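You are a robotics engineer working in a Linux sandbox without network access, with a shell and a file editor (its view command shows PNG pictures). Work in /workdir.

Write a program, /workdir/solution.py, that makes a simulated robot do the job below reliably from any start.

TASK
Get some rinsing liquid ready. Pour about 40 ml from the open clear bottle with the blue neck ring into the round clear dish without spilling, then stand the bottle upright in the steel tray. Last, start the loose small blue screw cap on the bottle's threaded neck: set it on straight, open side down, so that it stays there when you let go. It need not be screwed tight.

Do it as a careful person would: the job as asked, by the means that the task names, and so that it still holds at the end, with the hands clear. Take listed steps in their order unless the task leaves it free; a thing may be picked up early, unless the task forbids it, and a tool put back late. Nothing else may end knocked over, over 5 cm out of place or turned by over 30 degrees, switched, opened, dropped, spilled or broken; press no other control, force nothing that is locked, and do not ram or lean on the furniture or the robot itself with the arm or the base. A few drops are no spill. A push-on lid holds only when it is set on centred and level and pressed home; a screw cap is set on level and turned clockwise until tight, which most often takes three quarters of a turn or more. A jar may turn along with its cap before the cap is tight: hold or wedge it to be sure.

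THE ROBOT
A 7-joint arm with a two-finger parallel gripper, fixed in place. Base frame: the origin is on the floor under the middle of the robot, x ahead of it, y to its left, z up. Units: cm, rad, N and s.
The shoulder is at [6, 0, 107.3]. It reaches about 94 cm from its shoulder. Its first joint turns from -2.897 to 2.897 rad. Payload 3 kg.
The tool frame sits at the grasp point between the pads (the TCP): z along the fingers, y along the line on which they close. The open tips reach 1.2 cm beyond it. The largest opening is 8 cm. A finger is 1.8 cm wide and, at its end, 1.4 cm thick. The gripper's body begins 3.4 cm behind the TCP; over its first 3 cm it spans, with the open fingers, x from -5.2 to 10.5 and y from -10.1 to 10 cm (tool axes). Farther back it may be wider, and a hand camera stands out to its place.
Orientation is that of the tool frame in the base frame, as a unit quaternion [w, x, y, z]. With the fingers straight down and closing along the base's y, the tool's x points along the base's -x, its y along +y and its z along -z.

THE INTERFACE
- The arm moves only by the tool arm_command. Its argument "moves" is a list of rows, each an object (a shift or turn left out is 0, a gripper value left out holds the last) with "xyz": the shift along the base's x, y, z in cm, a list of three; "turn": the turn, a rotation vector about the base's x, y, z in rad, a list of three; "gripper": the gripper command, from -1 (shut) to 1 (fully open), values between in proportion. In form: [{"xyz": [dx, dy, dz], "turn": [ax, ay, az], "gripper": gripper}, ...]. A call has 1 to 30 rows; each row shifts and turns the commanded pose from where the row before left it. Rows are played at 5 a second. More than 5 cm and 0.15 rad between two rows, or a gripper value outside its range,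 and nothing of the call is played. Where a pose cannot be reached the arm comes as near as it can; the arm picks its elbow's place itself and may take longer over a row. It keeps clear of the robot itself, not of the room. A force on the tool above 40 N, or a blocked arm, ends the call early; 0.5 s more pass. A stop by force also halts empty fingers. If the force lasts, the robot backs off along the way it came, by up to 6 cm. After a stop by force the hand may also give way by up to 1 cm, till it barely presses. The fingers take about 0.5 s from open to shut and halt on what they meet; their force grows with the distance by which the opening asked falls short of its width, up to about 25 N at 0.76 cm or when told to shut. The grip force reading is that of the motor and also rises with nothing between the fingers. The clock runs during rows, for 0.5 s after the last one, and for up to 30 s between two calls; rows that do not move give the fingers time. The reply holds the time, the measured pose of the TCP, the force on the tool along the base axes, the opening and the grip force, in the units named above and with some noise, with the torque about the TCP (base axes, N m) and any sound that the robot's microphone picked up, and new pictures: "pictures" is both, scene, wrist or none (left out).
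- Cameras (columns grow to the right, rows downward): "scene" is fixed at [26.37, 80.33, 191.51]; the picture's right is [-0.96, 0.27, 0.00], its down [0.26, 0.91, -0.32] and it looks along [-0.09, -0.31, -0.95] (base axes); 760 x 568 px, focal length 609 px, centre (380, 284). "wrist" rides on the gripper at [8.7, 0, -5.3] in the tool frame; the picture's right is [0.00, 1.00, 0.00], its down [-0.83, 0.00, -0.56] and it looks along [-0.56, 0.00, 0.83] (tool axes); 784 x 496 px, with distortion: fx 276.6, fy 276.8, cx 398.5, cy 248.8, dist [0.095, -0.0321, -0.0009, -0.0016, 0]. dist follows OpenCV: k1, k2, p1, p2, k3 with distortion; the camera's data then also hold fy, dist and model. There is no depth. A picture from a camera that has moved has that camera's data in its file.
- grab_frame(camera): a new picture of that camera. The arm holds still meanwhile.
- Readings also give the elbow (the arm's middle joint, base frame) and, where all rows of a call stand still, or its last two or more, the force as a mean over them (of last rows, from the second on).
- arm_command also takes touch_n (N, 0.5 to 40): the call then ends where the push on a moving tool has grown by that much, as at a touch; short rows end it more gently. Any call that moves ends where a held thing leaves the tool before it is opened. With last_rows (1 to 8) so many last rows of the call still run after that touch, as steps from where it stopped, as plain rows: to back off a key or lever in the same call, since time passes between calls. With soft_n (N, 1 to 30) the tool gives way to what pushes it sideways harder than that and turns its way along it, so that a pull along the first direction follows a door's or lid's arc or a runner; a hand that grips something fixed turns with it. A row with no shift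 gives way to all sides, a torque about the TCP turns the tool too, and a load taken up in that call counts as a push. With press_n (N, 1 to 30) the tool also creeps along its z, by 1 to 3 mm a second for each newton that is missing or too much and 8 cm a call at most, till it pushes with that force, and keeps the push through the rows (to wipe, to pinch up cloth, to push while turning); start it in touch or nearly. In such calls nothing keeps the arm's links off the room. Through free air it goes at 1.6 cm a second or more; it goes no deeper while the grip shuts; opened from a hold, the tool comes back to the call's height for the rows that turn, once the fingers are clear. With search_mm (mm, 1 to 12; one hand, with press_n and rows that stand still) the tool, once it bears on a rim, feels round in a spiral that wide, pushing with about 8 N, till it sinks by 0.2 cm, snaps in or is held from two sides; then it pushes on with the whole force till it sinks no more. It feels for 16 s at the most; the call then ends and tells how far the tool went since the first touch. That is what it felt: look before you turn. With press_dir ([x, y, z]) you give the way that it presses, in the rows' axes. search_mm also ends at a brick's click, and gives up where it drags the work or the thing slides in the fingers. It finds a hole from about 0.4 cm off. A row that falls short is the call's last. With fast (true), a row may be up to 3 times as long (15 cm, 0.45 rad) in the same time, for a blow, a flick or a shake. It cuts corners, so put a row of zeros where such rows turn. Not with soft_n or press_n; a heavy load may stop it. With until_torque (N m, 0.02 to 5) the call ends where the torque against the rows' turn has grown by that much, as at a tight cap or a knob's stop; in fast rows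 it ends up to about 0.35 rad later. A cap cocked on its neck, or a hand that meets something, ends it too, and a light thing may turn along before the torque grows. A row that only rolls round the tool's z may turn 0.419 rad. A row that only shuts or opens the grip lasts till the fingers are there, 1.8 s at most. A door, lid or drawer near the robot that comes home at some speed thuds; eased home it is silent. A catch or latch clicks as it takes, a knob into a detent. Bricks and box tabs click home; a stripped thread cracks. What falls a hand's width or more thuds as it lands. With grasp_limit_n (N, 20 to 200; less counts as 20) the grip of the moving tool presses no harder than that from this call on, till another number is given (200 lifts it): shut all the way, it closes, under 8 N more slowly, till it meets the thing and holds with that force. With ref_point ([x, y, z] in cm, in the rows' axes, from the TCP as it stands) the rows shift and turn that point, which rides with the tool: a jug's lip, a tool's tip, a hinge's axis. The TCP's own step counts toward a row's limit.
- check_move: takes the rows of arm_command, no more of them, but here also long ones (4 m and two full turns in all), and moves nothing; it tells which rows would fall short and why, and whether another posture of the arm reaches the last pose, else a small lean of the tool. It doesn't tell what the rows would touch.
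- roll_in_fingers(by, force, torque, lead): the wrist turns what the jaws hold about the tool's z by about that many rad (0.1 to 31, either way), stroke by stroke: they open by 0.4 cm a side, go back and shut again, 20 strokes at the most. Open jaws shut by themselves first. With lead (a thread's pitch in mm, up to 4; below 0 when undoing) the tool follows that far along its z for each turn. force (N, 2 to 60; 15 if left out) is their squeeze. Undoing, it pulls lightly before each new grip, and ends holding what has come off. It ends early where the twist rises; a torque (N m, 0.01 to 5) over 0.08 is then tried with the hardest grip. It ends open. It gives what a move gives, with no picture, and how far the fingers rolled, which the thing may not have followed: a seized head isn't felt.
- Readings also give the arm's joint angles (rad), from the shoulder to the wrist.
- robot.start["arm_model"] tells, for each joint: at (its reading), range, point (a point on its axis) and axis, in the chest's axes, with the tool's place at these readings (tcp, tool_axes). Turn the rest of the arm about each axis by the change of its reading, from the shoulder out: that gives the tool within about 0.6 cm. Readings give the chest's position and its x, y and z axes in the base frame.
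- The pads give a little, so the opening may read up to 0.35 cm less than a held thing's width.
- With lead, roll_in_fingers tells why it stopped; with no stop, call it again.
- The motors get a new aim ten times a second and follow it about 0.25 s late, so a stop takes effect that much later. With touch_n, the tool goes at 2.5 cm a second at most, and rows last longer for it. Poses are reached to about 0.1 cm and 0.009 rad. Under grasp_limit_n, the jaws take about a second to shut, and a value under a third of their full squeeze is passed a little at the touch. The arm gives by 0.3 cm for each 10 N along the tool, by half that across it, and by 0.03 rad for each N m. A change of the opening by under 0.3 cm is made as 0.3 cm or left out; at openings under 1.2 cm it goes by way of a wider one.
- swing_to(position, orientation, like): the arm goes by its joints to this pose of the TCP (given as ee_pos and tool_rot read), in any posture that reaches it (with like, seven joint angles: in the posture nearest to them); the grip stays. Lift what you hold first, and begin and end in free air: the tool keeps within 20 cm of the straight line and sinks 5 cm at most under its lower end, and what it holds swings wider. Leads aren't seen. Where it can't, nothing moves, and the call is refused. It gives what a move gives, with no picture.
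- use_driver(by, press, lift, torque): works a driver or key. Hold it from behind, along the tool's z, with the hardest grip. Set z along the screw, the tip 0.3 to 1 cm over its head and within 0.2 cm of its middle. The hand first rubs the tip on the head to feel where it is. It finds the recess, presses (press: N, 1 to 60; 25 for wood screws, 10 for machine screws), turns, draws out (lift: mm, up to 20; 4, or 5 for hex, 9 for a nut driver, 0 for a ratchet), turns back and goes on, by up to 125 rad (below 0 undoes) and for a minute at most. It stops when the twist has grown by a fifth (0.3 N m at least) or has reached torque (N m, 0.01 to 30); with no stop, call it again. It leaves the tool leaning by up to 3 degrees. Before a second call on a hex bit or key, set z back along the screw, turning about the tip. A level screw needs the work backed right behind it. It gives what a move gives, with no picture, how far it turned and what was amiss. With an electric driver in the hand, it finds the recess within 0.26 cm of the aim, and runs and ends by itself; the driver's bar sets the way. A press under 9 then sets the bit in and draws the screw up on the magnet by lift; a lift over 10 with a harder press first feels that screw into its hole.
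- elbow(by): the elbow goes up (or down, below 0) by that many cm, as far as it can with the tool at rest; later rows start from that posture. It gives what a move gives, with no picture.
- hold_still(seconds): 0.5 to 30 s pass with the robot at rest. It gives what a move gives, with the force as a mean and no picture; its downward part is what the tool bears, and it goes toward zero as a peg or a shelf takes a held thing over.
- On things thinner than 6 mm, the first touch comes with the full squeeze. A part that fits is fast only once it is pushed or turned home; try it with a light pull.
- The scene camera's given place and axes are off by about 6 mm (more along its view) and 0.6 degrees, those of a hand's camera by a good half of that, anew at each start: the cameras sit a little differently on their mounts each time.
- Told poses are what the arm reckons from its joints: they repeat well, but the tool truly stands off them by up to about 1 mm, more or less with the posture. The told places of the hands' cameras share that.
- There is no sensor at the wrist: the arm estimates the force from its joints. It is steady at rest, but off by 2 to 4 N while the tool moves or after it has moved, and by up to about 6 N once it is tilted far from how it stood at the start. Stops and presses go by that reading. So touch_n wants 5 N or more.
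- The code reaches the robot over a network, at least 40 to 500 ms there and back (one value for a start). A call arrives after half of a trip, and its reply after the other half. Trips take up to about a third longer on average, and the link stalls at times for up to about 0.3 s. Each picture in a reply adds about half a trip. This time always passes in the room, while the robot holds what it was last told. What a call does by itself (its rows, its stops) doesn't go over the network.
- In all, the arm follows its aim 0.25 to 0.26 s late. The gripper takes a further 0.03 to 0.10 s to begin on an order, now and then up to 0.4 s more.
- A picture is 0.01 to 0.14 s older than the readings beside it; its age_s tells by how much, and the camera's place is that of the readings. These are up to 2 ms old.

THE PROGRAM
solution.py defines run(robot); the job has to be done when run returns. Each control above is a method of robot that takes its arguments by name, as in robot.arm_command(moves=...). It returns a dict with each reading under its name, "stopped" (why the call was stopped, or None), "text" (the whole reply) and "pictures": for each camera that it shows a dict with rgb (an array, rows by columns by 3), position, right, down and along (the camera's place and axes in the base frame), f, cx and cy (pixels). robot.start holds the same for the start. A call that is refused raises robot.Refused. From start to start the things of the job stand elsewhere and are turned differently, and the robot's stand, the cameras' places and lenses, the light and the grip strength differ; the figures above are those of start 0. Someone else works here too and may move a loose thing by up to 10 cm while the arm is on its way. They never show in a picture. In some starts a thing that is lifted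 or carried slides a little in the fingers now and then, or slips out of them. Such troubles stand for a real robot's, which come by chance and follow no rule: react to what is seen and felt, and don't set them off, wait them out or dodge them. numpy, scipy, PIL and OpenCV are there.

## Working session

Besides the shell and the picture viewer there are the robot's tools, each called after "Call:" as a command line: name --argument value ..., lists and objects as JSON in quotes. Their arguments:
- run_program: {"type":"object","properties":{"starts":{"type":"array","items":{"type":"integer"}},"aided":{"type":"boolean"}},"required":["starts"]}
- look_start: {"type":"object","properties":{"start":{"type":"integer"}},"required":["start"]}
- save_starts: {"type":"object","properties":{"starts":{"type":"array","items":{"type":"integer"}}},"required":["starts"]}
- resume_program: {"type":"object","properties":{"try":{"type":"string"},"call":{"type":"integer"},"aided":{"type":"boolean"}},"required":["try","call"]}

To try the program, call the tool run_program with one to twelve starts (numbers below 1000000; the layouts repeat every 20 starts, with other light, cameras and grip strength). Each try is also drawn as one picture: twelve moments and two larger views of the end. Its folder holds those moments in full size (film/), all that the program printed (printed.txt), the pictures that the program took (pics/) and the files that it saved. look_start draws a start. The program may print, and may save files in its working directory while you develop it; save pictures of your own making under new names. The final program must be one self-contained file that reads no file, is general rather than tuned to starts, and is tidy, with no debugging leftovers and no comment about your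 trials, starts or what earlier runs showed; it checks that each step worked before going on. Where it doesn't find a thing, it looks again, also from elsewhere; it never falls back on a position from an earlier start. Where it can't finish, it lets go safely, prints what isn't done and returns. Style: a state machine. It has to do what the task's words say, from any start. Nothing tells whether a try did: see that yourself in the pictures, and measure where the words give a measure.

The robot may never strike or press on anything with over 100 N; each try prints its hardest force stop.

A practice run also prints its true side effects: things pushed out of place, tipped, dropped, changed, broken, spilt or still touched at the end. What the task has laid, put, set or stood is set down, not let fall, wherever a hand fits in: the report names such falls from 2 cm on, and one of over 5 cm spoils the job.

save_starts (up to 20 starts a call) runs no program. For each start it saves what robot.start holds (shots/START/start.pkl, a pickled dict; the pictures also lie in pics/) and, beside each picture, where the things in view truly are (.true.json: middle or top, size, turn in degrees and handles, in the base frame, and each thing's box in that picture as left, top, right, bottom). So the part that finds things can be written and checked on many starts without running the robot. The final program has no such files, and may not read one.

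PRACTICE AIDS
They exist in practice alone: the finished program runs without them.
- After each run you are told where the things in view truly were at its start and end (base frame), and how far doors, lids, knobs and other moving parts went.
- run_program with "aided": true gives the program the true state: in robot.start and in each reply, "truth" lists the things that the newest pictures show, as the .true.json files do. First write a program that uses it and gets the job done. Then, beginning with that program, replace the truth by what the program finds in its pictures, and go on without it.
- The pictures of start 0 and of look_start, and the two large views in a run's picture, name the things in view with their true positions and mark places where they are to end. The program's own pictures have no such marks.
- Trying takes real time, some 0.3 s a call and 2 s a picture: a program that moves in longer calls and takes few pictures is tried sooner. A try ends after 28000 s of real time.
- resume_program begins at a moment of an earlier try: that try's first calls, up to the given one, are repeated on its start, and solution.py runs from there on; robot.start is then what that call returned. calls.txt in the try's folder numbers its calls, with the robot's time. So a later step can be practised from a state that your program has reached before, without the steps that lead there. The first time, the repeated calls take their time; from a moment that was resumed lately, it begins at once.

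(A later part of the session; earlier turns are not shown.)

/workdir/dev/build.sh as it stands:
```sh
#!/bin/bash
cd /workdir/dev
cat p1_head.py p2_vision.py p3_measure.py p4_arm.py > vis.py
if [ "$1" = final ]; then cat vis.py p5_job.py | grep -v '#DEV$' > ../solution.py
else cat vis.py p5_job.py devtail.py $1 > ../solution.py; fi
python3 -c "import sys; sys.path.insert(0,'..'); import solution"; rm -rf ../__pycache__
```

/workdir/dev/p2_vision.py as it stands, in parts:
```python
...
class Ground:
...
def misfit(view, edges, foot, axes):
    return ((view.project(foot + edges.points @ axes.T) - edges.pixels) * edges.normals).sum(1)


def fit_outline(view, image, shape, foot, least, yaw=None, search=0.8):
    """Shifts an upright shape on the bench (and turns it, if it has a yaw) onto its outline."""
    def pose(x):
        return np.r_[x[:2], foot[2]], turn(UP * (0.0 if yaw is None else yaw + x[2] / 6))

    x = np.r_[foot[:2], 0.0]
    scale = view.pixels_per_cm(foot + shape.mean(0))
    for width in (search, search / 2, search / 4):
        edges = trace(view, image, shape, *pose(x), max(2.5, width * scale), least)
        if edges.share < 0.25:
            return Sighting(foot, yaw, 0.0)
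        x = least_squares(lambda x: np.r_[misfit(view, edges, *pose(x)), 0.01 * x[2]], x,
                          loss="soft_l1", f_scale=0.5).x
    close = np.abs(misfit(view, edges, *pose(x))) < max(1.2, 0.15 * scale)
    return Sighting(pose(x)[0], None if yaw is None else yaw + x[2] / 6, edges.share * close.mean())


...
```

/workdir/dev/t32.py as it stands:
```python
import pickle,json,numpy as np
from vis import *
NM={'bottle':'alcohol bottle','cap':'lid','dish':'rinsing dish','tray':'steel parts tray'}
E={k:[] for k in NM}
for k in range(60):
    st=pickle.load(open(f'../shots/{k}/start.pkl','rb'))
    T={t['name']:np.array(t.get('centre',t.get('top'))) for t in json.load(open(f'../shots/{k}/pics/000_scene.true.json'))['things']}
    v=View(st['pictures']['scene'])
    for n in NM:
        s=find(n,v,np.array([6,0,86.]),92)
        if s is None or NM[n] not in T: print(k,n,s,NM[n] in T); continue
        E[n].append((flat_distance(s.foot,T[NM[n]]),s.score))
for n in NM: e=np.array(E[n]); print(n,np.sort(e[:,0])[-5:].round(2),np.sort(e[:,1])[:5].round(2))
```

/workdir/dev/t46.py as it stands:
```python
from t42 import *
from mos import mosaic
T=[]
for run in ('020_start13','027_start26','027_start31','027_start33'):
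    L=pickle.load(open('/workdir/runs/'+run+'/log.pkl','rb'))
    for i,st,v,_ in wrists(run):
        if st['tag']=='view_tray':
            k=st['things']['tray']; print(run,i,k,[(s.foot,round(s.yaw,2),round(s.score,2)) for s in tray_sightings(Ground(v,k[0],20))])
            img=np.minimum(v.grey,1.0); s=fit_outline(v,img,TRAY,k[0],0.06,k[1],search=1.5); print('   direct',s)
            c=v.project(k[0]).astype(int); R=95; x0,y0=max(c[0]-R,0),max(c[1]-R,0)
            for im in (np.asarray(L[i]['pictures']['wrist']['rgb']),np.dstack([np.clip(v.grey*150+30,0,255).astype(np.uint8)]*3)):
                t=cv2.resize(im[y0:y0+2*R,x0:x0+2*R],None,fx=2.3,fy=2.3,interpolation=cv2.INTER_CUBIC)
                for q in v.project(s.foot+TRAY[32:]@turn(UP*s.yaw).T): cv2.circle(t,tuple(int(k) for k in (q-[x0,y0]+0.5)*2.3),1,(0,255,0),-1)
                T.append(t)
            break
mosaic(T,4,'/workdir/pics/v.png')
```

```bash
cd /workdir/dev; sed -n 1,360p p5_job.py
```

```text
# ---------------------------------------------------------------- the job

POUR, STAND, CLOSE = "pour 40 ml into the dish", "stand the bottle in the tray", "start the cap on the neck"

WANTED_ML, SHORT_BY_ML = 40.0, 3.5
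ML_PER_CM = np.pi * LIQUID_RADIUS ** 2
# Held at POUR_TILT, the bottle drains to POUR_LEVEL; each further rad lowers that by LEVEL_PER_RAD.
POUR_TILT, POUR_LEVEL, LEVEL_PER_RAD, DRAIN_SECONDS = np.radians(85.0), 5.82, 25.5, 6.0
PEEK_TILT = np.radians(60.0)

GRIP_HEIGHT, CARRY_HEIGHTS, SWING_HEIGHT = 8.0, (1.3, 2.1, 2.8, 4.6, 6.0), 30.0
CAP_GRIP_HEIGHT, CAP_CARRY_HEIGHT = 1.5, 24.0
OPEN, BOTTLE_SQUEEZE, CAP_OPENING = 8.0, 4.5, 4.8
REACH, MOVED_BY = 92.0, 12.0

BOTTLE_PROFILE = np.array([[2.75, 0, 0], [2.75, 0, 5.0], [2.75, 0, 7.5], [2.75, 0, 9.8],
                           [2.1, 0, 11.4], [1.5, 0, RING_HEIGHT], [1.2, 0, BOTTLE_HEIGHT]])
BOTTLE_FOOTPRINT = np.vstack([circle(1.5, 0, 8), circle(BOTTLE_RADIUS + 1.0, 0, 16)])
# Where the cap is tried on the neck, nearest first; the fingers centre it better across than along.
CAP_TRIES = sorted((0.1 * np.array([i + j % 2 / 2, 0.87 * j]) for i in range(3, -4, -1) for j in range(-2, 3)),
                   key=lambda aside: np.hypot(aside[0], 1.5 * aside[1]))[:19]

# How a thing in the fingers is watched: its outline, its radius at the pads, how far and for how faint
# an edge to look, and the least shifts across and along the line of sight that count as a slide.
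Watch = namedtuple("Watch", "shape radius search least across along")
WATCHES = {"bottle": Watch(RING, BOTTLE_RADIUS, 0.7, 0.008, 0.065, 0.14),
           "cap": Watch(CAP, CAP_RADIUS, 0.4, 0.004, 0.06, 0.25)}


def holding(held, foot, azimuth, tilt=0.0):
    """The tool pose that puts a thing's foot at foot, tipped toward azimuth; held is its pose in the tool."""
    axes = turn(UP * azimuth) @ turn([0.0, tilt, 0.0]) @ held.axes.T
    return Pose(foot - axes @ held.position, axes)


def plain_hold(height, pitch):
    """The pose in the tool of a thing gripped squarely at height, the fingers pitched down."""
    axes = facing(0.0, pitch).T
    return Pose(axes @ (-height * UP), axes)


SIDE_HOLD = plain_hold(GRIP_HEIGHT, 0.0)


def entry(foot, azimuth):
    """The hand's way in to a standing bottle, from behind and above."""
    grip = holding(SIDE_HOLD, foot, azimuth)
    return [shifted(grip, up * UP - back * heading(azimuth))
            for back, up in ((9.0, 5.0), (4.5, 1.0), (0.0, 0.0))]


def overlook(foot, azimuth, height=SWING_HEIGHT, back=7.0):
    """A tool pose from which the wrist camera looks down at a place on the bench."""
    return Pose(foot + height * UP - back * heading(azimuth), facing(azimuth, 0.95))


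def pouring(held, dish, azimuth, tilt, hover=CARRY_HEIGHTS[0]):
    """The tool pose on the way from upright beside the dish, hover above the bench, to the lip over it."""
    profile = BOTTLE_PROFILE @ (turn(UP * azimuth) @ turn([0.0, tilt, 0.0])).T
    share = ramp(tilt, 0.0, PEEK_TILT)
    foot = dish - (10.0 - 9.0 * share) * heading(azimuth) - profile[-1]
    foot[2] = dish[2] + hover + share * (DISH_HEIGHT + 1.2 - hover) - profile[:, 2].min()
    return holding(held, foot, azimuth, tilt)


def tilt_for(level):
    """The tilt at which the bottle drains to level."""
    return POUR_TILT + (POUR_LEVEL - level) / LEVEL_PER_RAD


class Job:
    """The state machine: each state does one step, checks it and names the next state."""

    VISITS = 20

    def __init__(self, robot):
        self.robot = robot
        self.arm = Arm(robot)
        self.model = Kinematics(robot.start)
        self.camera = within(self.arm.pose, camera_pose(robot.start["pictures"]["wrist"]))
        self.mount = Mount()
        self.bench = np.r_[self.model.shoulder[:2], BENCH_Z]
        self.things, self.missing, self.views = {}, set(FINDERS), []
        self.side, self.azimuth, self.pitch, self.neck_azimuth = -1.0, 0.0, np.pi / 2, 0.0
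        self.carrying = self.held = self.held_as_seen = self.taken_from = None
        self.slid, self.hover = False, CARRY_HEIGHTS[0]
        self.full_level = self.level = self.tilt_bias = None
        self.done = {POUR: False, STAND: False, CLOSE: False}

    def run(self):
        state, visits = self.survey, Counter()
        while state is not None and visits[self.give_up] < 3:
            if visits[state] >= self.VISITS:
                state = self.give_up
            visits[state] += 1
            print("%.0f s: %s" % (self.arm.reply["time_s"], state.__name__))
            self.robot.tag = state.__name__  #DEV
            self.robot.job = self  #DEV
            try:
                state = state()
            except (Trouble, self.robot.Refused) as trouble:
                print("  trouble:", trouble)
                self.missing.update(getattr(trouble, "lost", ()))
                state = self.give_up if visits[self.give_up] else self.recover
        for step, done in self.done.items():
            print(("done: " if done else "NOT done: ") + step)

    # ------------------------------------------------------------ looking

    def wrist_view(self):
        """A picture whose camera is placed by the tool's pose, so that eye and hand agree."""
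        return View(self.arm.picture("wrist"), self.mount.correction, carried(self.arm.pose, self.camera))

    def look_for_missing(self, view, centre, reach):
        for name in sorted(self.missing):
            sighting = find(name, view, centre, reach)
            if sighting:
                self.things[name] = sighting
                self.missing.remove(name)
                dev_compare(self, name, sighting)  #DEV
        return not self.missing

    def refine(self, view, *names):
        """Updates the things that a wrist picture shows well; returns their names."""
        seen = []
        for name in names:
            known = self.things[name].foot
            sighting = find(name, view, np.r_[known[:2], self.bench[2]], MOVED_BY)
            if sighting and sighting.score > 0.55 and np.linalg.norm(sighting.foot - view.position) < 60:
                self.things[name] = sighting
                seen.append(name)
                dev_compare(self, name, sighting)  #DEV
        return seen

    def look_down_at(self, name):
        """Goes above a thing and looks at it, from other sides too if need be; returns the view."""
        self.rise(SWING_HEIGHT)
        foot = self.things[name].foot
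        for aside in (-0.9, -0.2, -0.55):
            self.swing(overlook(foot, self.outward(foot) + aside))
            view = self.wrist_view()
            if self.refine(view, name):
                return view
        raise Trouble("the %s is not in view" % name, lost=[name])

    def glance(self):
        """Checks in the scene picture whether someone has moved what stands on the bench."""
        view = View(self.arm.picture("scene"))
        for name in ("dish", "tray", "cap"):
            known = self.things[name].foot
            sighting = find(name, view, known, MOVED_BY)
            print("    glance", name, sighting and (round(flat_distance(sighting.foot, known), 2), round(sighting.score, 2)))  #DEV
            if sighting and sighting.score > 0.6 and flat_distance(sighting.foot, known) > 3.5:
                print("  the %s has been moved" % name)
                self.things[name] = sighting

    def sight_ring(self, view, tolerance=1.5):
        """Measures where the standing bottle is; False if it has gone from where it stood."""
        known = self.things["bottle"].foot
        foot = fit_body(view, RING, known, np.eye(3))
        if foot is None or flat_distance(foot, known) > tolerance:
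            sighting = find("bottle", view, known, MOVED_BY)
            if sighting is None:
                raise Trouble("the bottle is not in view", lost=["bottle"])
            foot = fit_body(view, RING, sighting.foot, np.eye(3))
            if foot is None or flat_distance(foot, known) > tolerance:
                self.things["bottle"] = sighting
                self.mount.new_place()
                return False
        foot = self.mount.add(view, foot + RING_HEIGHT * UP) - RING_HEIGHT * UP
        view.remount(self.mount.correction)
        self.things["bottle"] = Sighting(foot, None, 1.0)
        dev_compare(self, "bottle", self.things["bottle"])  #DEV
        return True

    def held_pose(self):
        return carried(self.arm.pose, self.held)

    def bottle_tilt(self):
        return float(np.arccos(min(self.held_pose().axes[2, 2], 1.0)))

    def landed(self):
        return self.held_pose().position[2] < self.bench[2] + 0.7

    def grips(self):
        return abs(self.arm.opening + 0.05 - 2 * WATCHES[self.carrying].radius) < 0.4

    def follow(self, view):
        """Keeps up with the thing in the fingers; True if it has slid since the last look."""
        watch, thing = WATCHES[self.carrying], self.held_pose()
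        guesses = (thing.position - step * 1.5 * watch.search * thing.axes[:, 2] for step in range(3))
        fits = (fit_body(view, watch.shape, guess, thing.axes, watch.search, watch.least) for guess in guesses)
        foot = next((fit for fit in fits if fit is not None), None)
        if foot is None or not self.grips():
            raise Trouble("the %s is not in the fingers as it was" % self.carrying)
        seen = (foot + thing.axes @ watch.shape.mean(0) - view.position) @ view.axes
        if self.held_as_seen is None:
            self.held_as_seen = seen
        shift = seen - self.held_as_seen
        print("    %s in hand" % self.carrying, (foot - self.arm.pose.position) @ self.arm.pose.axes, "held", self.held.position, "across %.3f along %.3f" % (np.linalg.norm(np.cross(shift, unit(seen))), shift @ unit(seen)), self.arm.opening, self.arm.reply["gripper_force"], self.arm.reply["time_s"])  #DEV
        if np.linalg.norm(np.cross(shift, unit(seen))) < watch.across and abs(shift @ unit(seen)) < watch.along:
            return False
        print("  the %s has slid by %.2f cm" % (self.carrying, np.linalg.norm(shift)))
        self.held = shifted(self.held, view.axes @ shift @ self.arm.pose.axes)
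        self.held_as_seen, self.slid = seen, True
        return True

    def read_level(self, view, bottle):
        """The liquid's level, which is never above the last one read nor far below it."""
        span = (3.0, 9.7) if self.level is None else (self.level - 2.4, self.level + 0.4)
        level, clearness = liquid_level(view, bottle.position, bottle.axes[:, 2], *span)
        print("    level %.2f clear %.2f" % (level, clearness))  #DEV
        return level, clearness

    def bottle_in_tray(self):
        tray = self.things["tray"]
        offset = (self.things["bottle"].foot - tray.foot) @ turn(UP * tray.yaw)
        print("    in tray at", offset)  #DEV
        return bool((np.abs(offset[:2]) < TRAY_HALF - BOTTLE_RADIUS - 0.2).all())

    # ------------------------------------------------------------ planning

    def poured(self):
        return (self.full_level - self.level) * ML_PER_CM

    def next_dose(self):
        """The ml to aim at: the shorter of the rest, the less sure the bottle's tilt in this grip is."""
        rest = WANTED_ML - self.poured()
        if self.slid:
            return rest - 20.0
        return max(0.75 * rest if self.tilt_bias is None else rest - 1.0, SHORT_BY_ML)

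    def outward(self, point):
        return bearing(point - self.model.shoulder)

    def gap(self, points, names):
        return min(clearance(points, name, self.things[name]) for name in names)

    def room(self, poses, opening, names):
        """The least gap between the hand at poses and the named things."""
        return self.gap(np.vstack([pose.position + hand_points(opening) @ pose.axes.T for pose in poses]), names)

    def ease(self, poses):
        """The arm's least margin along poses, less where the wrist comes near dish or tray."""
        postures = self.model.postures_along(poses)
        if postures is None:
            return -np.inf
        balls = np.vstack([self.model.wrist_balls(joints) for joints in postures])
        return min(*map(self.model.margin, postures), (self.gap(balls, ("dish", "tray")) - WRIST_RADIUS) / 3)

    def best_azimuth(self, point, side, poses_for, obstacles=()):
        """Of the ways to face point from one side, the one with most margin and room: (merit, azimuth)."""
        choices = []
        for aside in np.radians(np.arange(15, 101, 7)):
            azimuth = self.outward(point) + side * aside
            poses = poses_for(azimuth)
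            merit = min(self.ease(poses), 0.5)
            if obstacles:
                merit = min(merit, (self.room(poses, OPEN, obstacles) - 0.3) / 1.5)
            choices.append((merit - 0.05 * abs(aside - 0.95), azimuth))
        return max(choices)

    def plan_grip(self, side, foot):
        return self.best_azimuth(foot, side, lambda azimuth: entry(foot, azimuth), ("dish", "tray"))

    def plan_pour(self, side):
        dish, tilts = self.things["dish"].foot, np.radians([0, 20, 40, 60, 75, 90])
        return self.best_azimuth(dish, side, lambda azimuth: [pouring(SIDE_HOLD, dish, azimuth, t) for t in tilts])

    def plan_side(self):
        """From which side the hand comes at the bottle, for all that is still to do with it."""
        def merit(side):
            plans = [self.plan_grip(side, self.things["bottle"].foot), self.plan_grip(side, self.place_in_tray())]
            if not self.done[POUR]:
                plans.append(self.plan_pour(side))
            print("    side", side, [round(float(p[0]), 2) for p in plans])  #DEV
            return min(plans)[0] - 0.1 * side
        return max((-1.0, 1.0), key=merit)

    def carry_height(self, feet, azimuths):
        """The least height at which bottle, hand and wrist clear everything on the way through feet."""
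        names = ("dish", "tray", "cap")
        for height in CARRY_HEIGHTS:
            poses = [holding(self.held, foot + height * UP, azimuth) for foot, azimuth in zip(feet, azimuths)]
            footprints = np.vstack([foot + height * UP + BOTTLE_FOOTPRINT for foot in feet])
            if min(self.gap(footprints, names), self.room(poses, OPEN, names)) > 0.5 and self.ease(poses) > 0:
                break
        return height

    def place_in_tray(self):
        """The tray's middle, or a little along it if that leaves the hand more room at the cap."""
        tray, cap = self.things["tray"], self.things["cap"]
        places = [tray.foot + along * heading(tray.yaw) + TRAY_FLOOR * UP for along in (0, -0.8, 0.8, -1.6, 1.6)]
        return max(places, key=lambda place: min(flat_distance(place, cap.foot), 11.0))

    def plan_cap(self):
        """The azimuth and pitch at which the hand takes the cap with most room."""
        cap, choices = self.things["cap"].foot, []
        for pitch in np.radians([90, 75, 100, 62]):
            held = plain_hold(CAP_GRIP_HEIGHT, pitch)
            for aside in np.radians(np.arange(-285, 16, 15)):
                azimuth = self.outward(cap) + aside
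                poses = [holding(held, cap + up * UP, azimuth) for up in (0.0, 3.0, 7.0, 11.0, CAP_CARRY_HEIGHT)]
                room = self.room(poses, CAP_OPENING, ("bottle", "dish", "tray"))
                if room > 0.2:
                    merit = min(self.ease([poses[0], poses[-1]]), room / 4, 0.5)
                    choices.append((merit - 0.02 * abs(aside + 1.3) - 0.5 * abs(pitch - np.pi / 2), azimuth, pitch))
            if choices and max(choices)[0] > 0.2:
                break
        if not choices or max(choices)[0] < -0.3:
            raise Trouble("there is no room to take the cap")
        print("    cap plan", np.array(max(choices)))  #DEV
        return max(choices)[1:]

    def over_neck(self, azimuth, gap):
        """The tool pose that has the cap, be it held yet or not, gap above the bottle's lip."""
        held = self.held if self.carrying else plain_hold(CAP_GRIP_HEIGHT, self.pitch)
        return holding(held, self.things["bottle"].foot + (BOTTLE_HEIGHT + gap) * UP, azimuth)

    # ------------------------------------------------------------ moving

    def rise(self, height):
        lift = self.bench[2] + height - self.arm.aim.position[2]
        if lift > 0.1:
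            self.arm.go(shifted(self.arm.aim, lift * UP))

    def swing(self, pose):
        joints = self.model.posture_for(pose)
        if joints is None:
            raise Trouble("a pose is out of reach")
        start = self.arm.joints
        parts = int(np.abs(joints - start).max() / 2.2) + 1
        for share in np.arange(1, parts) / parts:
            midway = start + share * (joints - start)
            self.arm.swing(self.model.forward(midway)[0], midway)
        self.arm.swing(pose, joints)

    def take(self, name, foot):
        """Notes that the fingers have shut on a thing that stands at foot."""
        self.carrying, self.taken_from = name, foot
        self.held = within(self.arm.pose, Pose(foot, turn(UP * self.azimuth)))
        self.held_as_seen, self.slid, self.tilt_bias = None, False, None

    def carry(self, place, azimuth):
        """Takes the upright bottle to above place, low over the bench, and watches it on the way."""
        start = self.held_pose().position
        steps = 4 * (int(flat_distance(start, place) / 10) + 1)
        feet = np.linspace([*start[:2], self.bench[2]], [*place[:2], self.bench[2]], steps + 1)
        azimuths = self.azimuth + np.linspace(0, (azimuth - self.azimuth + np.pi) % (2 * np.pi) - np.pi, steps + 1)
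        for first in range(0, steps, 4):
            self.hover = self.carry_height(feet[first:first + 5], azimuths[first:first + 5])
            for step in (first, first + 4):
                foot, self.azimuth = feet[step] + self.hover * UP, azimuths[step]
                if step > first or abs(foot[2] - self.held_pose().position[2]) > 0.4:
                    self.arm.go(holding(self.held, foot, self.azimuth), speed=9.0, spin=0.4)
                    self.follow(self.wrist_view())
                    if self.landed() or np.linalg.norm(self.held.position - SIDE_HOLD.position) > 2.0:
                        raise Trouble("the bottle has slipped down in the fingers")

    def tip(self, start, end, spin):
```

```bash
cd /workdir/dev; sed -n 360,720p p5_job.py; cat t42.py t38.py
```

```text
    def tip(self, start, end, spin):
        tilts = np.linspace(start, end, int(abs(end - start) / 0.15) + 2)[1:]
        self.arm.go(*(pouring(self.held, self.things["dish"].foot, self.azimuth, t, self.hover) for t in tilts),
                    speed=12.0, spin=spin)

    def drain(self, tilt):
        """Holds the bottle at tilt for a set time, or till it slides; rights it and returns the tilt held."""
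        self.tip(PEEK_TILT, tilt - 0.02, 0.35)
        self.tip(tilt - 0.02, 2 * tilt - 0.02 - self.bottle_tilt(), 0.35)
        end = self.arm.reply["time_s"] + DRAIN_SECONDS
        while not self.follow(self.wrist_view()) and self.arm.reply["time_s"] < end - 0.6:
            self.arm.wait(0.6)
        held_at = self.bottle_tilt()
        self.tip(tilt, 0.0, 0.5)
        return held_at

    def lower(self, place):
        """Sinks the held thing till it bears on something; returns how far above place that is."""
        target = holding(self.held, place - 0.9 * UP, self.azimuth)
        for touch in (6.0, 9.0, 12.0):
            self.arm.play(self.arm.eased([target], 1.5, 0.3), touch_n=touch)
            above = self.held_pose().position[2] - place[2]
            print("    lowered to", self.held_pose().position - place, touch)  #DEV
            if above < 0.15:
                break
        return above

    def release_bottle(self):
        """Opens the fingers and backs out the way they came."""
        foot = self.held_pose().position
        self.arm.let_go(OPEN)
        self.carrying = None
        self.things["bottle"] = Sighting(np.r_[foot[:2], min(foot[2], self.bench[2] + TRAY_FLOOR)], None, 1.0)
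        self.mount.new_place()
        back = -heading(self.azimuth)
        self.arm.go(shifted(self.arm.aim, 4.5 * back + 1.0 * UP), speed=5.0)
        if self.level: self.dev_level()  #DEV
        self.arm.go(shifted(self.arm.aim, 4.5 * back + 4.0 * UP), shifted(self.arm.aim, 4.5 * back + 11.0 * UP))

    def dev_level(self):  #DEV
        view = self.wrist_view()  #DEV
        foot = fit_body(view, RING, self.things["bottle"].foot, np.eye(3), 0.8)  #DEV
        if foot is not None: print("    STANDING poured %.1f" % ((self.full_level - self.read_level(view, Pose(foot, np.eye(3)))[0]) * ML_PER_CM))  #DEV
  #DEV
    def free_hand(self):
        """Puts what the hand holds back where it was taken from; failing that, down where it is."""
        place, self.taken_from = self.taken_from, None
        if self.carrying == "bottle":
            if self.grips():
                if self.bottle_tilt() > 0.1:
                    self.tip(self.bottle_tilt(), 0.0, 0.5)
                if place is None or self.landed():
                    place = np.r_[self.held_pose().position[:2], self.bench[2]]
                else:
                    self.carry(place, self.plan_grip(self.side, place)[1])
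                self.lower(place)
            self.release_bottle()
        elif self.carrying == "cap":
            if self.grips() and place is not None:
                self.azimuth = self.plan_cap()[0]
                self.rise(CAP_CARRY_HEIGHT)
                self.swing(holding(self.held, place + CAP_CARRY_HEIGHT * UP, self.azimuth))
                self.arm.go(holding(self.held, place + 1.0 * UP, self.azimuth))
                self.lower(place)
            self.arm.let_go(CAP_OPENING)
            self.carrying = None
        self.rise(CAP_CARRY_HEIGHT)

    # ------------------------------------------------------------ states

    def survey(self):
        """Finds the things in the scene picture."""
        if self.model.behind_mast(self.arm.joints):
            return self.leave_mast
        if not self.missing or self.look_for_missing(View(self.arm.picture("scene")), self.bench, REACH):
            return self.view_tray
        return self.search

    def leave_mast(self):
        """Frees a forearm that lies behind the robot's mast: backs round it, then comes over the top."""
        start = self.arm.pose
        for angle in np.radians([100, 125, 150, 175, 200, 215]):
            if angle > bearing(start.position - MAST) % (2 * np.pi):
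                point = MAST + 27.0 * heading(angle) + (BENCH_Z + 34.0) * UP
                self.arm.go(Pose(point, turn(UP * (self.outward(point) - self.outward(start.position))) @ start.axes))
        for joints in OVER_THE_TOP:
            self.arm.swing(self.model.forward(joints)[0], joints)
        return self.survey

    def search(self):
        """Looks for missing things from several places, which also takes the arm out of the scene's way."""
        known = [self.outward(thing.foot) for thing in self.things.values()]
        middle = np.mean(known) if known else self.outward(self.arm.pose.position)
        self.rise(SWING_HEIGHT)
        for azimuth in middle + np.array([0.0, 0.45, 0.9, -0.45, -0.9]):
            self.swing(overlook(self.bench + 55.0 * heading(azimuth), azimuth - 0.3))
            if (self.look_for_missing(self.wrist_view(), self.bench + 60.0 * heading(azimuth), 30.0)
                    or self.look_for_missing(View(self.arm.picture("scene")), self.bench, REACH)):
                return self.view_tray
        print("  not found:", ", ".join(sorted(self.missing)))
        return self.give_up

    def view_tray(self):
        """Looks at the tray from above, and whether the bottle stands in it once the pouring is done."""
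        self.views = [self.look_down_at("tray")]
        self.refine(self.views[0], "cap")
        if not self.done[POUR]:
            return self.view_dish
        self.done[STAND] = bool(self.refine(self.views[0], "bottle")) and self.bottle_in_tray()
        return self.view_neck if self.done[STAND] else self.view_bottle

    def view_dish(self):
        self.views.append(self.look_down_at("dish"))
        return self.view_bottle

    def view_bottle(self):
        """Looks at the bottle from above, from two directions, which also calibrates the camera."""
        self.side = self.plan_side()
        foot = self.things["bottle"].foot
        azimuths = [a for a in self.outward(foot) + self.side * np.radians(np.arange(10, 111, 10))
                    if self.ease([overlook(foot, a), overlook(foot, a, 18.0, 2.0)]) > 0.25]
        if not azimuths:
            raise Trouble("the bottle is out of reach", lost=["bottle"])
        self.rise(SWING_HEIGHT)
        self.arm.grip(OPEN, grasp_limit_n=200)
        self.swing(overlook(foot, azimuths[-1]))
        self.views.append(self.wrist_view())
        if not self.refine(self.views[-1], "bottle"):
            raise Trouble("the bottle is not in view", lost=["bottle"])
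        self.mount.new_place()
        if flat_distance(self.things["bottle"].foot, foot) > 4.0 or not self.sight_ring(self.views[-1]):
            return self.view_bottle
        for azimuth in (azimuths[-1], azimuths[0]):
            self.arm.go(overlook(self.things["bottle"].foot, azimuth, 18.0, 2.0))
            self.views.append(self.wrist_view())
            if not self.sight_ring(self.views[-1]):
                return self.view_bottle
        for view in self.views:
            self.refine(view.remount(self.mount.correction), "dish", "tray", "cap")
        return self.grasp_bottle

    def grasp_bottle(self):
        """Comes at the bottle from the side, reads its level on the way and grips it."""
        merit, self.azimuth = self.plan_grip(self.side, self.things["bottle"].foot)
        if merit < 0:
            raise Trouble("there is no room to take the bottle")
        levels = []
        for stage in range(3):
            pose = entry(self.things["bottle"].foot, self.azimuth)[stage]
            if stage == 0:
                self.arm.go(shifted(pose, 7.0 * UP), pose)
            else:
                self.arm.go(pose, speed=9.0)
            view = self.wrist_view()
            if not self.sight_ring(view):
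                self.arm.go(shifted(self.arm.aim, 12.0 * UP - 4.0 * heading(self.azimuth)))
                return self.view_bottle
            levels.append(self.read_level(view, Pose(self.things["bottle"].foot, np.eye(3)))[0])
        foot = self.things["bottle"].foot
        if self.full_level is None:
            self.bench[2] = foot[2]
        for view in self.views:
            self.refine(view.remount(self.mount.correction), "dish", "tray", "cap")
        self.views = []
        self.arm.go(shifted(self.arm.aim, foot + GRIP_HEIGHT * UP - self.arm.pose.position))
        self.arm.grip(BOTTLE_SQUEEZE)
        self.take("bottle", foot)
        view = self.wrist_view()
        self.follow(view)
        levels.append(self.read_level(view, self.held_pose())[0])
        self.level = float(np.median(levels[1:]))
        if self.full_level is None:
            self.full_level = self.level
        return self.judge_amount

    def judge_amount(self):
        """Works out from the level how much has been poured."""
        print("  %.1f ml poured so far" % self.poured())
        self.done[POUR] = self.done[POUR] or self.poured() > WANTED_ML - SHORT_BY_ML
        self.glance()
        return self.stand_bottle if self.done[POUR] else self.pour

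    def pour(self):
        """One dose: tips the bottle till it drains to a set level, rights it and reads the level."""
        merit, azimuth = self.plan_pour(self.side)
        if merit < 0:
            raise Trouble("the dish is out of reach", lost=["dish"])
        place = carried(pouring(self.held, self.things["dish"].foot, azimuth, 0.0), self.held).position
        if flat_distance(place, self.held_pose().position) > 1.0 or self.landed():
            self.carry(place, azimuth)
        if self.next_dose() < SHORT_BY_ML:
            return self.regrip

        self.tip(0.0, PEEK_TILT, 0.5)
        view = self.wrist_view()
        self.follow(view)
        if self.next_dose() < SHORT_BY_ML:
            return self.regrip
        dish = fit_dish(view, self.things["dish"].foot)
        dev_compare(self, "dish", dish)  #DEV
        if dish.score < 0.45:
            raise Trouble("the dish is not under the lip", lost=["dish"])
        self.things["dish"] = dish

        tilt = self.drain(tilt_for(self.level - self.next_dose() / ML_PER_CM) + (self.tilt_bias or 0.0))
        self.arm.wait(1.0)
        view = self.wrist_view()
        self.follow(view)
        level, clearness = self.read_level(view, self.held_pose())
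        if self.slid or clearness < 0.4:
            return self.regrip
        print("    DOSE tilt %.2f from %.2f got %.2f bias %.2f" % (np.degrees(tilt), self.level, level, np.degrees(tilt - tilt_for(level))))  #DEV
        self.level, self.tilt_bias = level, tilt - tilt_for(level)
        return self.judge_amount

    def regrip(self):
        """Stands the bottle down, where it rights itself and its level can be read anew."""
        self.free_hand()
        return self.view_bottle

    def stand_bottle(self):
        place = self.place_in_tray()
        merit, azimuth = self.plan_grip(self.side, place)
        if merit < 0:
            raise Trouble("there is no room at the tray", lost=["tray"])
        self.carry(place, azimuth)
        if abs(self.lower(place)) > 0.6:
            self.follow(self.wrist_view())
            if not self.landed():
                raise Trouble("the bottle does not meet the tray's floor", lost=["tray"])
        self.release_bottle()
        return self.view_tray

    def view_neck(self):
        """Turns the hand about the neck, which shows the neck's axis free of camera errors."""
        cap_azimuth, self.pitch = self.plan_cap()
        turns = (0.0, 0.7, 1.4)
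        starts = sorted(self.outward(self.things["bottle"].foot) + np.radians(np.arange(-270, -84, 15)),
                        key=lambda a: abs((a + turns[-1] - cap_azimuth + np.pi) % (2 * np.pi) - np.pi))
        start = next((a for a in starts
                      if self.ease([self.over_neck(a, 8.0)] + [self.over_neck(a + t, 1.0) for t in turns]) > 0.2), None)
        if start is None:
            raise Trouble("the bottle's neck is out of reach")
        self.swing(self.over_neck(start, 8.0))
        self.mount.new_place()
        if not self.sight_ring(self.wrist_view()):
            return self.view_tray
        for self.neck_azimuth in start + np.array(turns):
            self.arm.go(self.over_neck(self.neck_azimuth, 1.0))
            if not self.sight_ring(self.wrist_view()):
                return self.view_tray
        return self.view_cap

    def view_cap(self):
        self.azimuth, self.pitch = self.plan_cap()
        before = self.things["cap"].foot
        self.rise(CAP_CARRY_HEIGHT)
        self.swing(holding(plain_hold(CAP_GRIP_HEIGHT, self.pitch), before + CAP_CARRY_HEIGHT * UP, self.azimuth))
        if not self.refine(self.wrist_view(), "cap"):
            raise Trouble("the cap is not in view", lost=["cap"])
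        return self.view_cap if flat_distance(before, self.things["cap"].foot) > 1.0 else self.grasp_cap

    def grasp_cap(self):
        held, foot = plain_hold(CAP_GRIP_HEIGHT, self.pitch), self.things["cap"].foot
        for up, speed in ((8.0, 16.0), (2.5, 8.0), (0.0, 5.0)):
            self.arm.go(holding(held, foot + up * UP, self.azimuth), speed=speed, opening=CAP_OPENING)
            view = self.wrist_view()
            cap = fit_outline(view, view.violet, CAP, foot, 0.008)
            dev_compare(self, "cap", cap)  #DEV
            if cap.score < 0.6:
                return self.view_cap
            foot = cap.foot
        self.arm.grip(0.0, grasp_limit_n=20)
        self.take("cap", foot)
        self.held.position[1] = 0.0
        self.follow(self.wrist_view())
        return self.bring_cap

    def bring_cap(self):
        """Carries the cap to just above the neck and checks that both are where they should be."""
        self.azimuth = self.neck_azimuth
        self.rise(CAP_CARRY_HEIGHT)
        self.swing(self.over_neck(self.azimuth, 8.0))
        self.arm.go(self.over_neck(self.azimuth, 1.0))
        view = self.wrist_view()
        self.follow(view)
        if not self.sight_ring(view, 0.35):
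            raise Trouble("the bottle has been moved")
        return self.set_cap

    def set_cap(self):
        """Dips the cap onto the neck, a little aside if it bears on the rim, and gives it a short turn."""
        for aside in CAP_TRIES:
            top = self.things["bottle"].foot + BOTTLE_HEIGHT * UP + turn(UP * self.azimuth)[:, :2] @ aside
            self.arm.go(holding(self.held, top + 0.3 * UP, self.azimuth), speed=4.0)
            self.arm.go(shifted(self.arm.aim, -0.8 * UP), speed=1.5)
            self.follow(self.wrist_view())
            print("    try", aside, self.held_pose().position - top, self.arm.reply["ft_force"])  #DEV
            if self.held_pose().position[2] < top[2] - 0.28:
                break
            self.arm.go(shifted(self.arm.aim, 0.9 * UP), speed=4.0)
        else:
            raise Trouble("the cap does not go onto the neck")
        self.arm.go(shifted(self.arm.aim, -0.72 * UP), speed=1.5)
        print("    pressed", self.held_pose().position - top, self.arm.reply["ft_force"])  #DEV
        twist = turn(-1.0 * UP)
        self.arm.go(Pose(top + twist @ (self.arm.aim.position - top), twist @ self.arm.aim.axes), spin=0.5)
        self.azimuth -= 1.0
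        print("    turned", self.held_pose().position - top, self.arm.reply["ft_force"], self.arm.reply["wrist_torque"])  #DEV
        self.arm.go(shifted(self.arm.aim, (self.arm.pose.position[2] - self.arm.aim.position[2]) * UP))
        self.arm.let_go(CAP_OPENING + 1.0)
        self.carrying = None
        self.arm.go(shifted(self.arm.aim, 3.0 * UP), speed=6.0)
        return self.check_cap

    def check_cap(self):
        """Looks whether the cap has stayed on the neck; takes it again if it sits too high or askew."""
        seat = self.things["bottle"].foot + (BOTTLE_HEIGHT - 1.0) * UP
        foot = fit_body(self.wrist_view(), CAP, seat, np.eye(3))
        print("    cap on neck", foot if foot is None else foot - seat)  #DEV
        if foot is None:
            raise Trouble("the cap is not on the neck", lost=["cap"])
        if np.linalg.norm(foot - seat) > 0.55:
            self.things["cap"] = Sighting(foot, None, 1.0)
            return self.grasp_cap
        self.done[CLOSE] = True
        self.rise(SWING_HEIGHT)
        return None

    def recover(self):
        self.free_hand()
        return self.survey

    def give_up(self):
        self.free_hand()
        return None


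def run(robot):
    Job(robot).run()
import pickle,sys,glob,os,numpy as np
from vis import *
np.set_printoptions(precision=2,suppress=True,linewidth=190)
def wrists(run):
    L=pickle.load(open('/workdir/runs/'+run+'/log.pkl','rb')); start=L[0]; w,x,y,z=start['tool_rot']
    cam=within(Pose(np.array(start['ee_pos']),Rotation.from_quat([x,y,z,w]).as_matrix()),camera_pose(start['pictures']['wrist']))
    true=next((np.array(t['centre']) for l in L[::-1] for t in l.get('truth',[]) if t['name']=='rinsing dish'),None)
    for i,l in enumerate(L):
        if 'state' in l and 'wrist' in l['pictures']:
            st=l['state']; yield i,st,View(l['pictures']['wrist'],st['mount'],carried(Pose(*st['tool']),cam)),np.r_[true[:2],86.0]
if __name__=='__main__':
  for run in sys.argv[1:]:
    for i,st,v,true in wrists(run):
        if st['tag'] in('view_bottle','view_tray','search') and i<20:
            rim=v.project(true+DISH)
            print(run,i,'inview %.2f dist %.0f'%(v.shows(rim).mean(),np.linalg.norm(true-v.position)),[(round(flat_distance(s.foot,true),2),round(float(s.score),2)) for s in dish_sightings(Ground(v,true,20))], 'outline %.2f'%fit_outline(v,np.minimum(v.grey,0.6),DISH,true,0.025,search=1.0).score)
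import pickle,sys,glob,os,numpy as np,cv2
from vis import *
np.set_printoptions(precision=2,suppress=True,linewidth=190)
def peeks(pattern):
  for r in sorted(sum((glob.glob('/workdir/runs/'+p) for p in pattern),[])):
    if not os.path.exists(r+'/log.pkl'): continue
    L=pickle.load(open(r+'/log.pkl','rb')); start=L[0]; w,x,y,z=start['tool_rot']
    cam=within(Pose(np.array(start['ee_pos']),Rotation.from_quat([x,y,z,w]).as_matrix()),camera_pose(start['pictures']['wrist']))
    true=next((np.array(t['centre']) for l in L[::-1] for t in l.get('truth',[]) if t['name']=='rinsing dish'),None); n=0
    for i,l in enumerate(L):
        st=l.get('state')
        if st and st['carrying']=='bottle' and 'wrist' in l['pictures']:
            tool=Pose(*st['tool']); b=carried(tool,Pose(*st['held']))
            if 0.4<b.axes[2,2]<0.6 and n<2:
                n+=1; yield r.split('/')[-1],i,st,View(l['pictures']['wrist'],st['mount'],carried(tool,cam)),true
if __name__=='__main__':
  P=list(peeks(['019*','020*','027*'])); pickle.dump(P,open('peeks.pkl','wb'))
  for run,i,st,v,true in P:
    known=st['things']['dish'][0]; img=np.minimum(v.grey,0.6)
    a=fit_outline(v,img,DISH,known,0.02,search=1.0)
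    ms=[fit_outline(v,img,DISH,known+d,0.02,search=1.0) for d in np.vstack([np.zeros(3),circle(1.5,0,6)])]; m=max(ms,key=lambda s:s.score)
    wrong=max([s.score for s in ms if flat_distance(s.foot,true)>0.8],default=0)
    print(run[2:],i,'known %.2f'%flat_distance(known,true),'fit %.2f (%.2f)'%(flat_distance(a.foot,true),a.score),'multi %.2f (%.2f) wrong %.2f'%(flat_distance(m.foot,true),m.score,wrong))
```

```bash
cd /workdir/dev; python3 - <<'E'
s=open('p2_vision.py').read()
s=s.replace('''    close = np.abs(misfit(view, edges, *pose(x))) < max(1.2, 0.15 * scale)
    return Sighting''','''    error = misfit(view, edges, *pose(x))
    close = np.abs(error - np.clip(np.median(error), -1.5, 1.5)) < max(1.2, 0.15 * scale)
    return Sighting''')
open('p2_vision.py','w').write(s)
E
./build.sh; python3 t46.py; python3 t32.py | tail -12; python3 t38.py | tail -50
```

```text
020_start13 4 (array([ 7.98, 66.63, 86.  ]), np.float64(-0.04325517675286778), np.float64(0.9901105513643589)) [(array([ 9.14, 67.05, 86.  ]), np.float64(-0.03), np.float64(0.98)), (array([ 7.86, 67.09, 86.  ]), np.float64(-0.03), np.float64(0.27)), (array([10.75, 67.01, 86.  ]), np.float64(-0.04), np.float64(0.25))]
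   direct Sighting(foot=array([ 9.14, 67.05, 86.  ]), yaw=np.float64(-0.03238236036973631), score=np.float64(1.0))
027_start26 3 (array([39.11, 52.02, 86.  ]), np.float64(2.3562741970052588), np.float64(0.9967302869077334)) [(array([39.53, 52.61, 86.  ]), np.float64(2.35), np.float64(0.97)), (array([39.99, 52.15, 86.  ]), np.float64(2.35), np.float64(0.3)), (array([38.68, 53.43, 86.  ]), np.float64(2.36), np.float64(0.28)), (array([26.18, 39.47, 86.  ]), np.float64(2.36), np.float64(0.15))]
   direct Sighting(foot=array([39.53, 52.61, 86.  ]), yaw=np.float64(2.35379422982476), score=np.float64(1.0))
027_start31 4 (array([ 1.03, 69.17, 86.  ]), np.float64(1.636009726120318), np.float64(0.9943738862324537)) [(array([ 0.56, 69.68, 86.  ]), np.float64(1.63), np.float64(0.96)), (array([ 0.47, 70.96, 86.  ]), np.float64(1.63), np.float64(0.29)), (array([ 0.69, 67.87, 86.  ]), np.float64(1.63), np.float64(0.26)), (array([-5.32, 51.87, 86.  ]), np.float64(-0.0), np.float64(0.14))]
   direct Sighting(foot=array([ 0.56, 69.68, 86.  ]), yaw=np.float64(1.6332381261190023), score=np.float64(1.0))
027_start33 4 (array([ 9.58, 67.37, 86.  ]), np.float64(-0.04569380586538824), np.float64(0.8555312591080653)) [(array([ 9.57, 66.59, 86.  ]), np.float64(-0.03), np.float64(0.98)), (array([ 8.38, 66.64, 86.  ]), np.float64(-0.03), np.float64(0.26)), (array([10.95, 66.54, 86.  ]), np.float64(-0.04), np.float64(0.25))]
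   direct Sighting(foot=array([ 9.57, 66.59, 86.  ]), yaw=np.float64(-0.03434790237772784), score=np.float64(1.0))
bottle [1.95 2.01 2.18 2.23 2.56] [0.8  0.82 0.83 0.83 0.84]
cap [1.98 2.03 2.44 2.71 2.89] [1. 1. 1. 1. 1.]
dish [2.22 2.33 2.46 2.54 2.78] [0.66 0.67 0.7  0.73 0.73]
tray [1.98 1.98 2.52 2.81 2.87] [0.67 0.71 0.72 0.86 0.9 ]
9_start9 27 known 2.35 fit 2.43 (0.38) multi 0.07 (0.78) wrong 0.38
9_start9 34 known 0.07 fit 0.09 (0.90) multi 0.09 (0.90) wrong 0.22
0_start0 37 known 0.09 fit 0.07 (0.78) multi 0.07 (0.78) wrong 0.36
0_start0 52 known 0.07 fit 0.10 (0.78) multi 0.10 (0.78) wrong 0.25
0_start12 31 known 0.39 fit 0.07 (0.81) multi 0.07 (0.81) wrong 0.33
0_start12 95 known 0.07 fit 0.11 (0.76) multi 0.11 (0.78) wrong 0.33
0_start13 29 known 0.07 fit 0.03 (0.76) multi 0.03 (0.76) wrong 0.28
0_start13 46 known 0.03 fit 0.06 (0.76) multi 0.06 (0.76) wrong 0.26
0_start15 31 known 1.18 fit 0.04 (0.74) multi 0.04 (0.74) wrong 0.21
0_start15 46 known 0.04 fit 0.07 (0.79) multi 0.07 (0.79) wrong 0.28
0_start17 31 known 0.57 fit 0.03 (0.69) multi 0.03 (0.69) wrong 0.24
0_start17 48 known 0.03 fit 0.06 (0.65) multi 0.06 (0.67) wrong 0.33
0_start18 29 known 0.27 fit 0.06 (0.76) multi 0.06 (0.76) wrong 0.25
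0_start18 46 known 0.06 fit 0.12 (0.81) multi 0.12 (0.81) wrong 0.28
0_start19 29 known 0.04 fit 0.02 (0.76) multi 0.02 (0.76) wrong 0.24
0_start19 46 known 0.02 fit 0.04 (0.78) multi 0.04 (0.78) wrong 0.35
0_start35 39 known 0.21 fit 0.08 (0.78) multi 0.08 (0.78) wrong 0.24
0_start35 131 known 0.08 fit 0.06 (0.79) multi 0.06 (0.79) wrong 0.24
0_start4 37 known 0.09 fit 0.03 (0.78) multi 0.03 (0.78) wrong 0.26
0_start4 56 known 0.03 fit 0.05 (0.76) multi 0.05 (0.76) wrong 0.42
0_start7 31 known 0.10 fit 0.17 (0.78) multi 0.17 (0.78) wrong 0.22
0_start7 48 known 0.17 fit 0.17 (0.78) multi 0.17 (0.78) wrong 0.26
0_start8 29 known 0.26 fit 0.03 (0.65) multi 0.03 (0.65) wrong 0.18
0_start8 44 known 0.03 fit 0.04 (0.64) multi 0.04 (0.64) wrong 0.31
0_start9 29 known 0.25 fit 0.03 (0.88) multi 0.03 (0.88) wrong 0.25
0_start9 46 known 0.03 fit 0.10 (0.85) multi 0.10 (0.85) wrong 0.21
7_start21 29 known 0.27 fit 0.11 (0.78) multi 0.11 (0.78) wrong 0.00
7_start21 44 known 0.11 fit 0.15 (0.78) multi 0.15 (0.78) wrong 0.29
7_start22 27 known 0.12 fit 0.05 (0.76) multi 0.05 (0.76) wrong 0.24
7_start22 44 known 0.05 fit 0.06 (0.78) multi 0.06 (0.78) wrong 0.29
7_start23 27 known 0.17 fit 0.15 (0.78) multi 0.15 (0.78) wrong 0.29
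7_start23 44 known 0.15 fit 0.15 (0.78) multi 0.14 (0.79) wrong 0.31
7_start25 30 known 0.83 fit 0.19 (0.85) multi 0.19 (0.85) wrong 0.21
7_start25 47 known 0.19 fit 0.21 (0.79) multi 0.21 (0.79) wrong 0.32
7_start26 28 known 0.15 fit 0.03 (0.76) multi 0.03 (0.76) wrong 0.29
7_start26 45 known 0.03 fit 0.02 (0.76) multi 0.02 (0.76) wrong 0.32
7_start27 31 known 0.08 fit 0.04 (0.79) multi 0.04 (0.79) wrong 0.29
7_start27 48 known 0.04 fit 0.04 (0.79) multi 0.04 (0.79) wrong 0.37
7_start28 30 known 1.60 fit 2.28 (0.38) multi 0.09 (0.60) wrong 0.38
7_start28 70 known 1.62 fit 2.34 (0.36) multi 0.06 (0.60) wrong 0.36
7_start29 29 known 0.05 fit 0.03 (0.78) multi 0.03 (0.78) wrong 0.35
7_start29 77 known 0.10 fit 0.03 (0.78) multi 0.03 (0.79) wrong 0.42
7_start30 29 known 0.13 fit 0.10 (0.76) multi 0.10 (0.76) wrong 0.32
7_start30 48 known 0.10 fit 0.14 (0.76) multi 0.14 (0.76) wrong 0.31
7_start31 28 known 0.11 fit 0.04 (0.67) multi 0.04 (0.67) wrong 0.33
7_start31 43 known 0.04 fit 0.04 (0.67) multi 0.04 (0.67) wrong 0.25
7_start32 31 known 1.18 fit 0.06 (0.79) multi 0.06 (0.79) wrong 0.32
7_start32 50 known 0.06 fit 0.07 (0.76) multi 0.07 (0.78) wrong 0.29
7_start33 29 known 0.16 fit 0.06 (0.74) multi 0.06 (0.74) wrong 0.25
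7_start33 46 known 0.06 fit 0.06 (0.76) multi 0.06 (0.76) wrong 0.28
```

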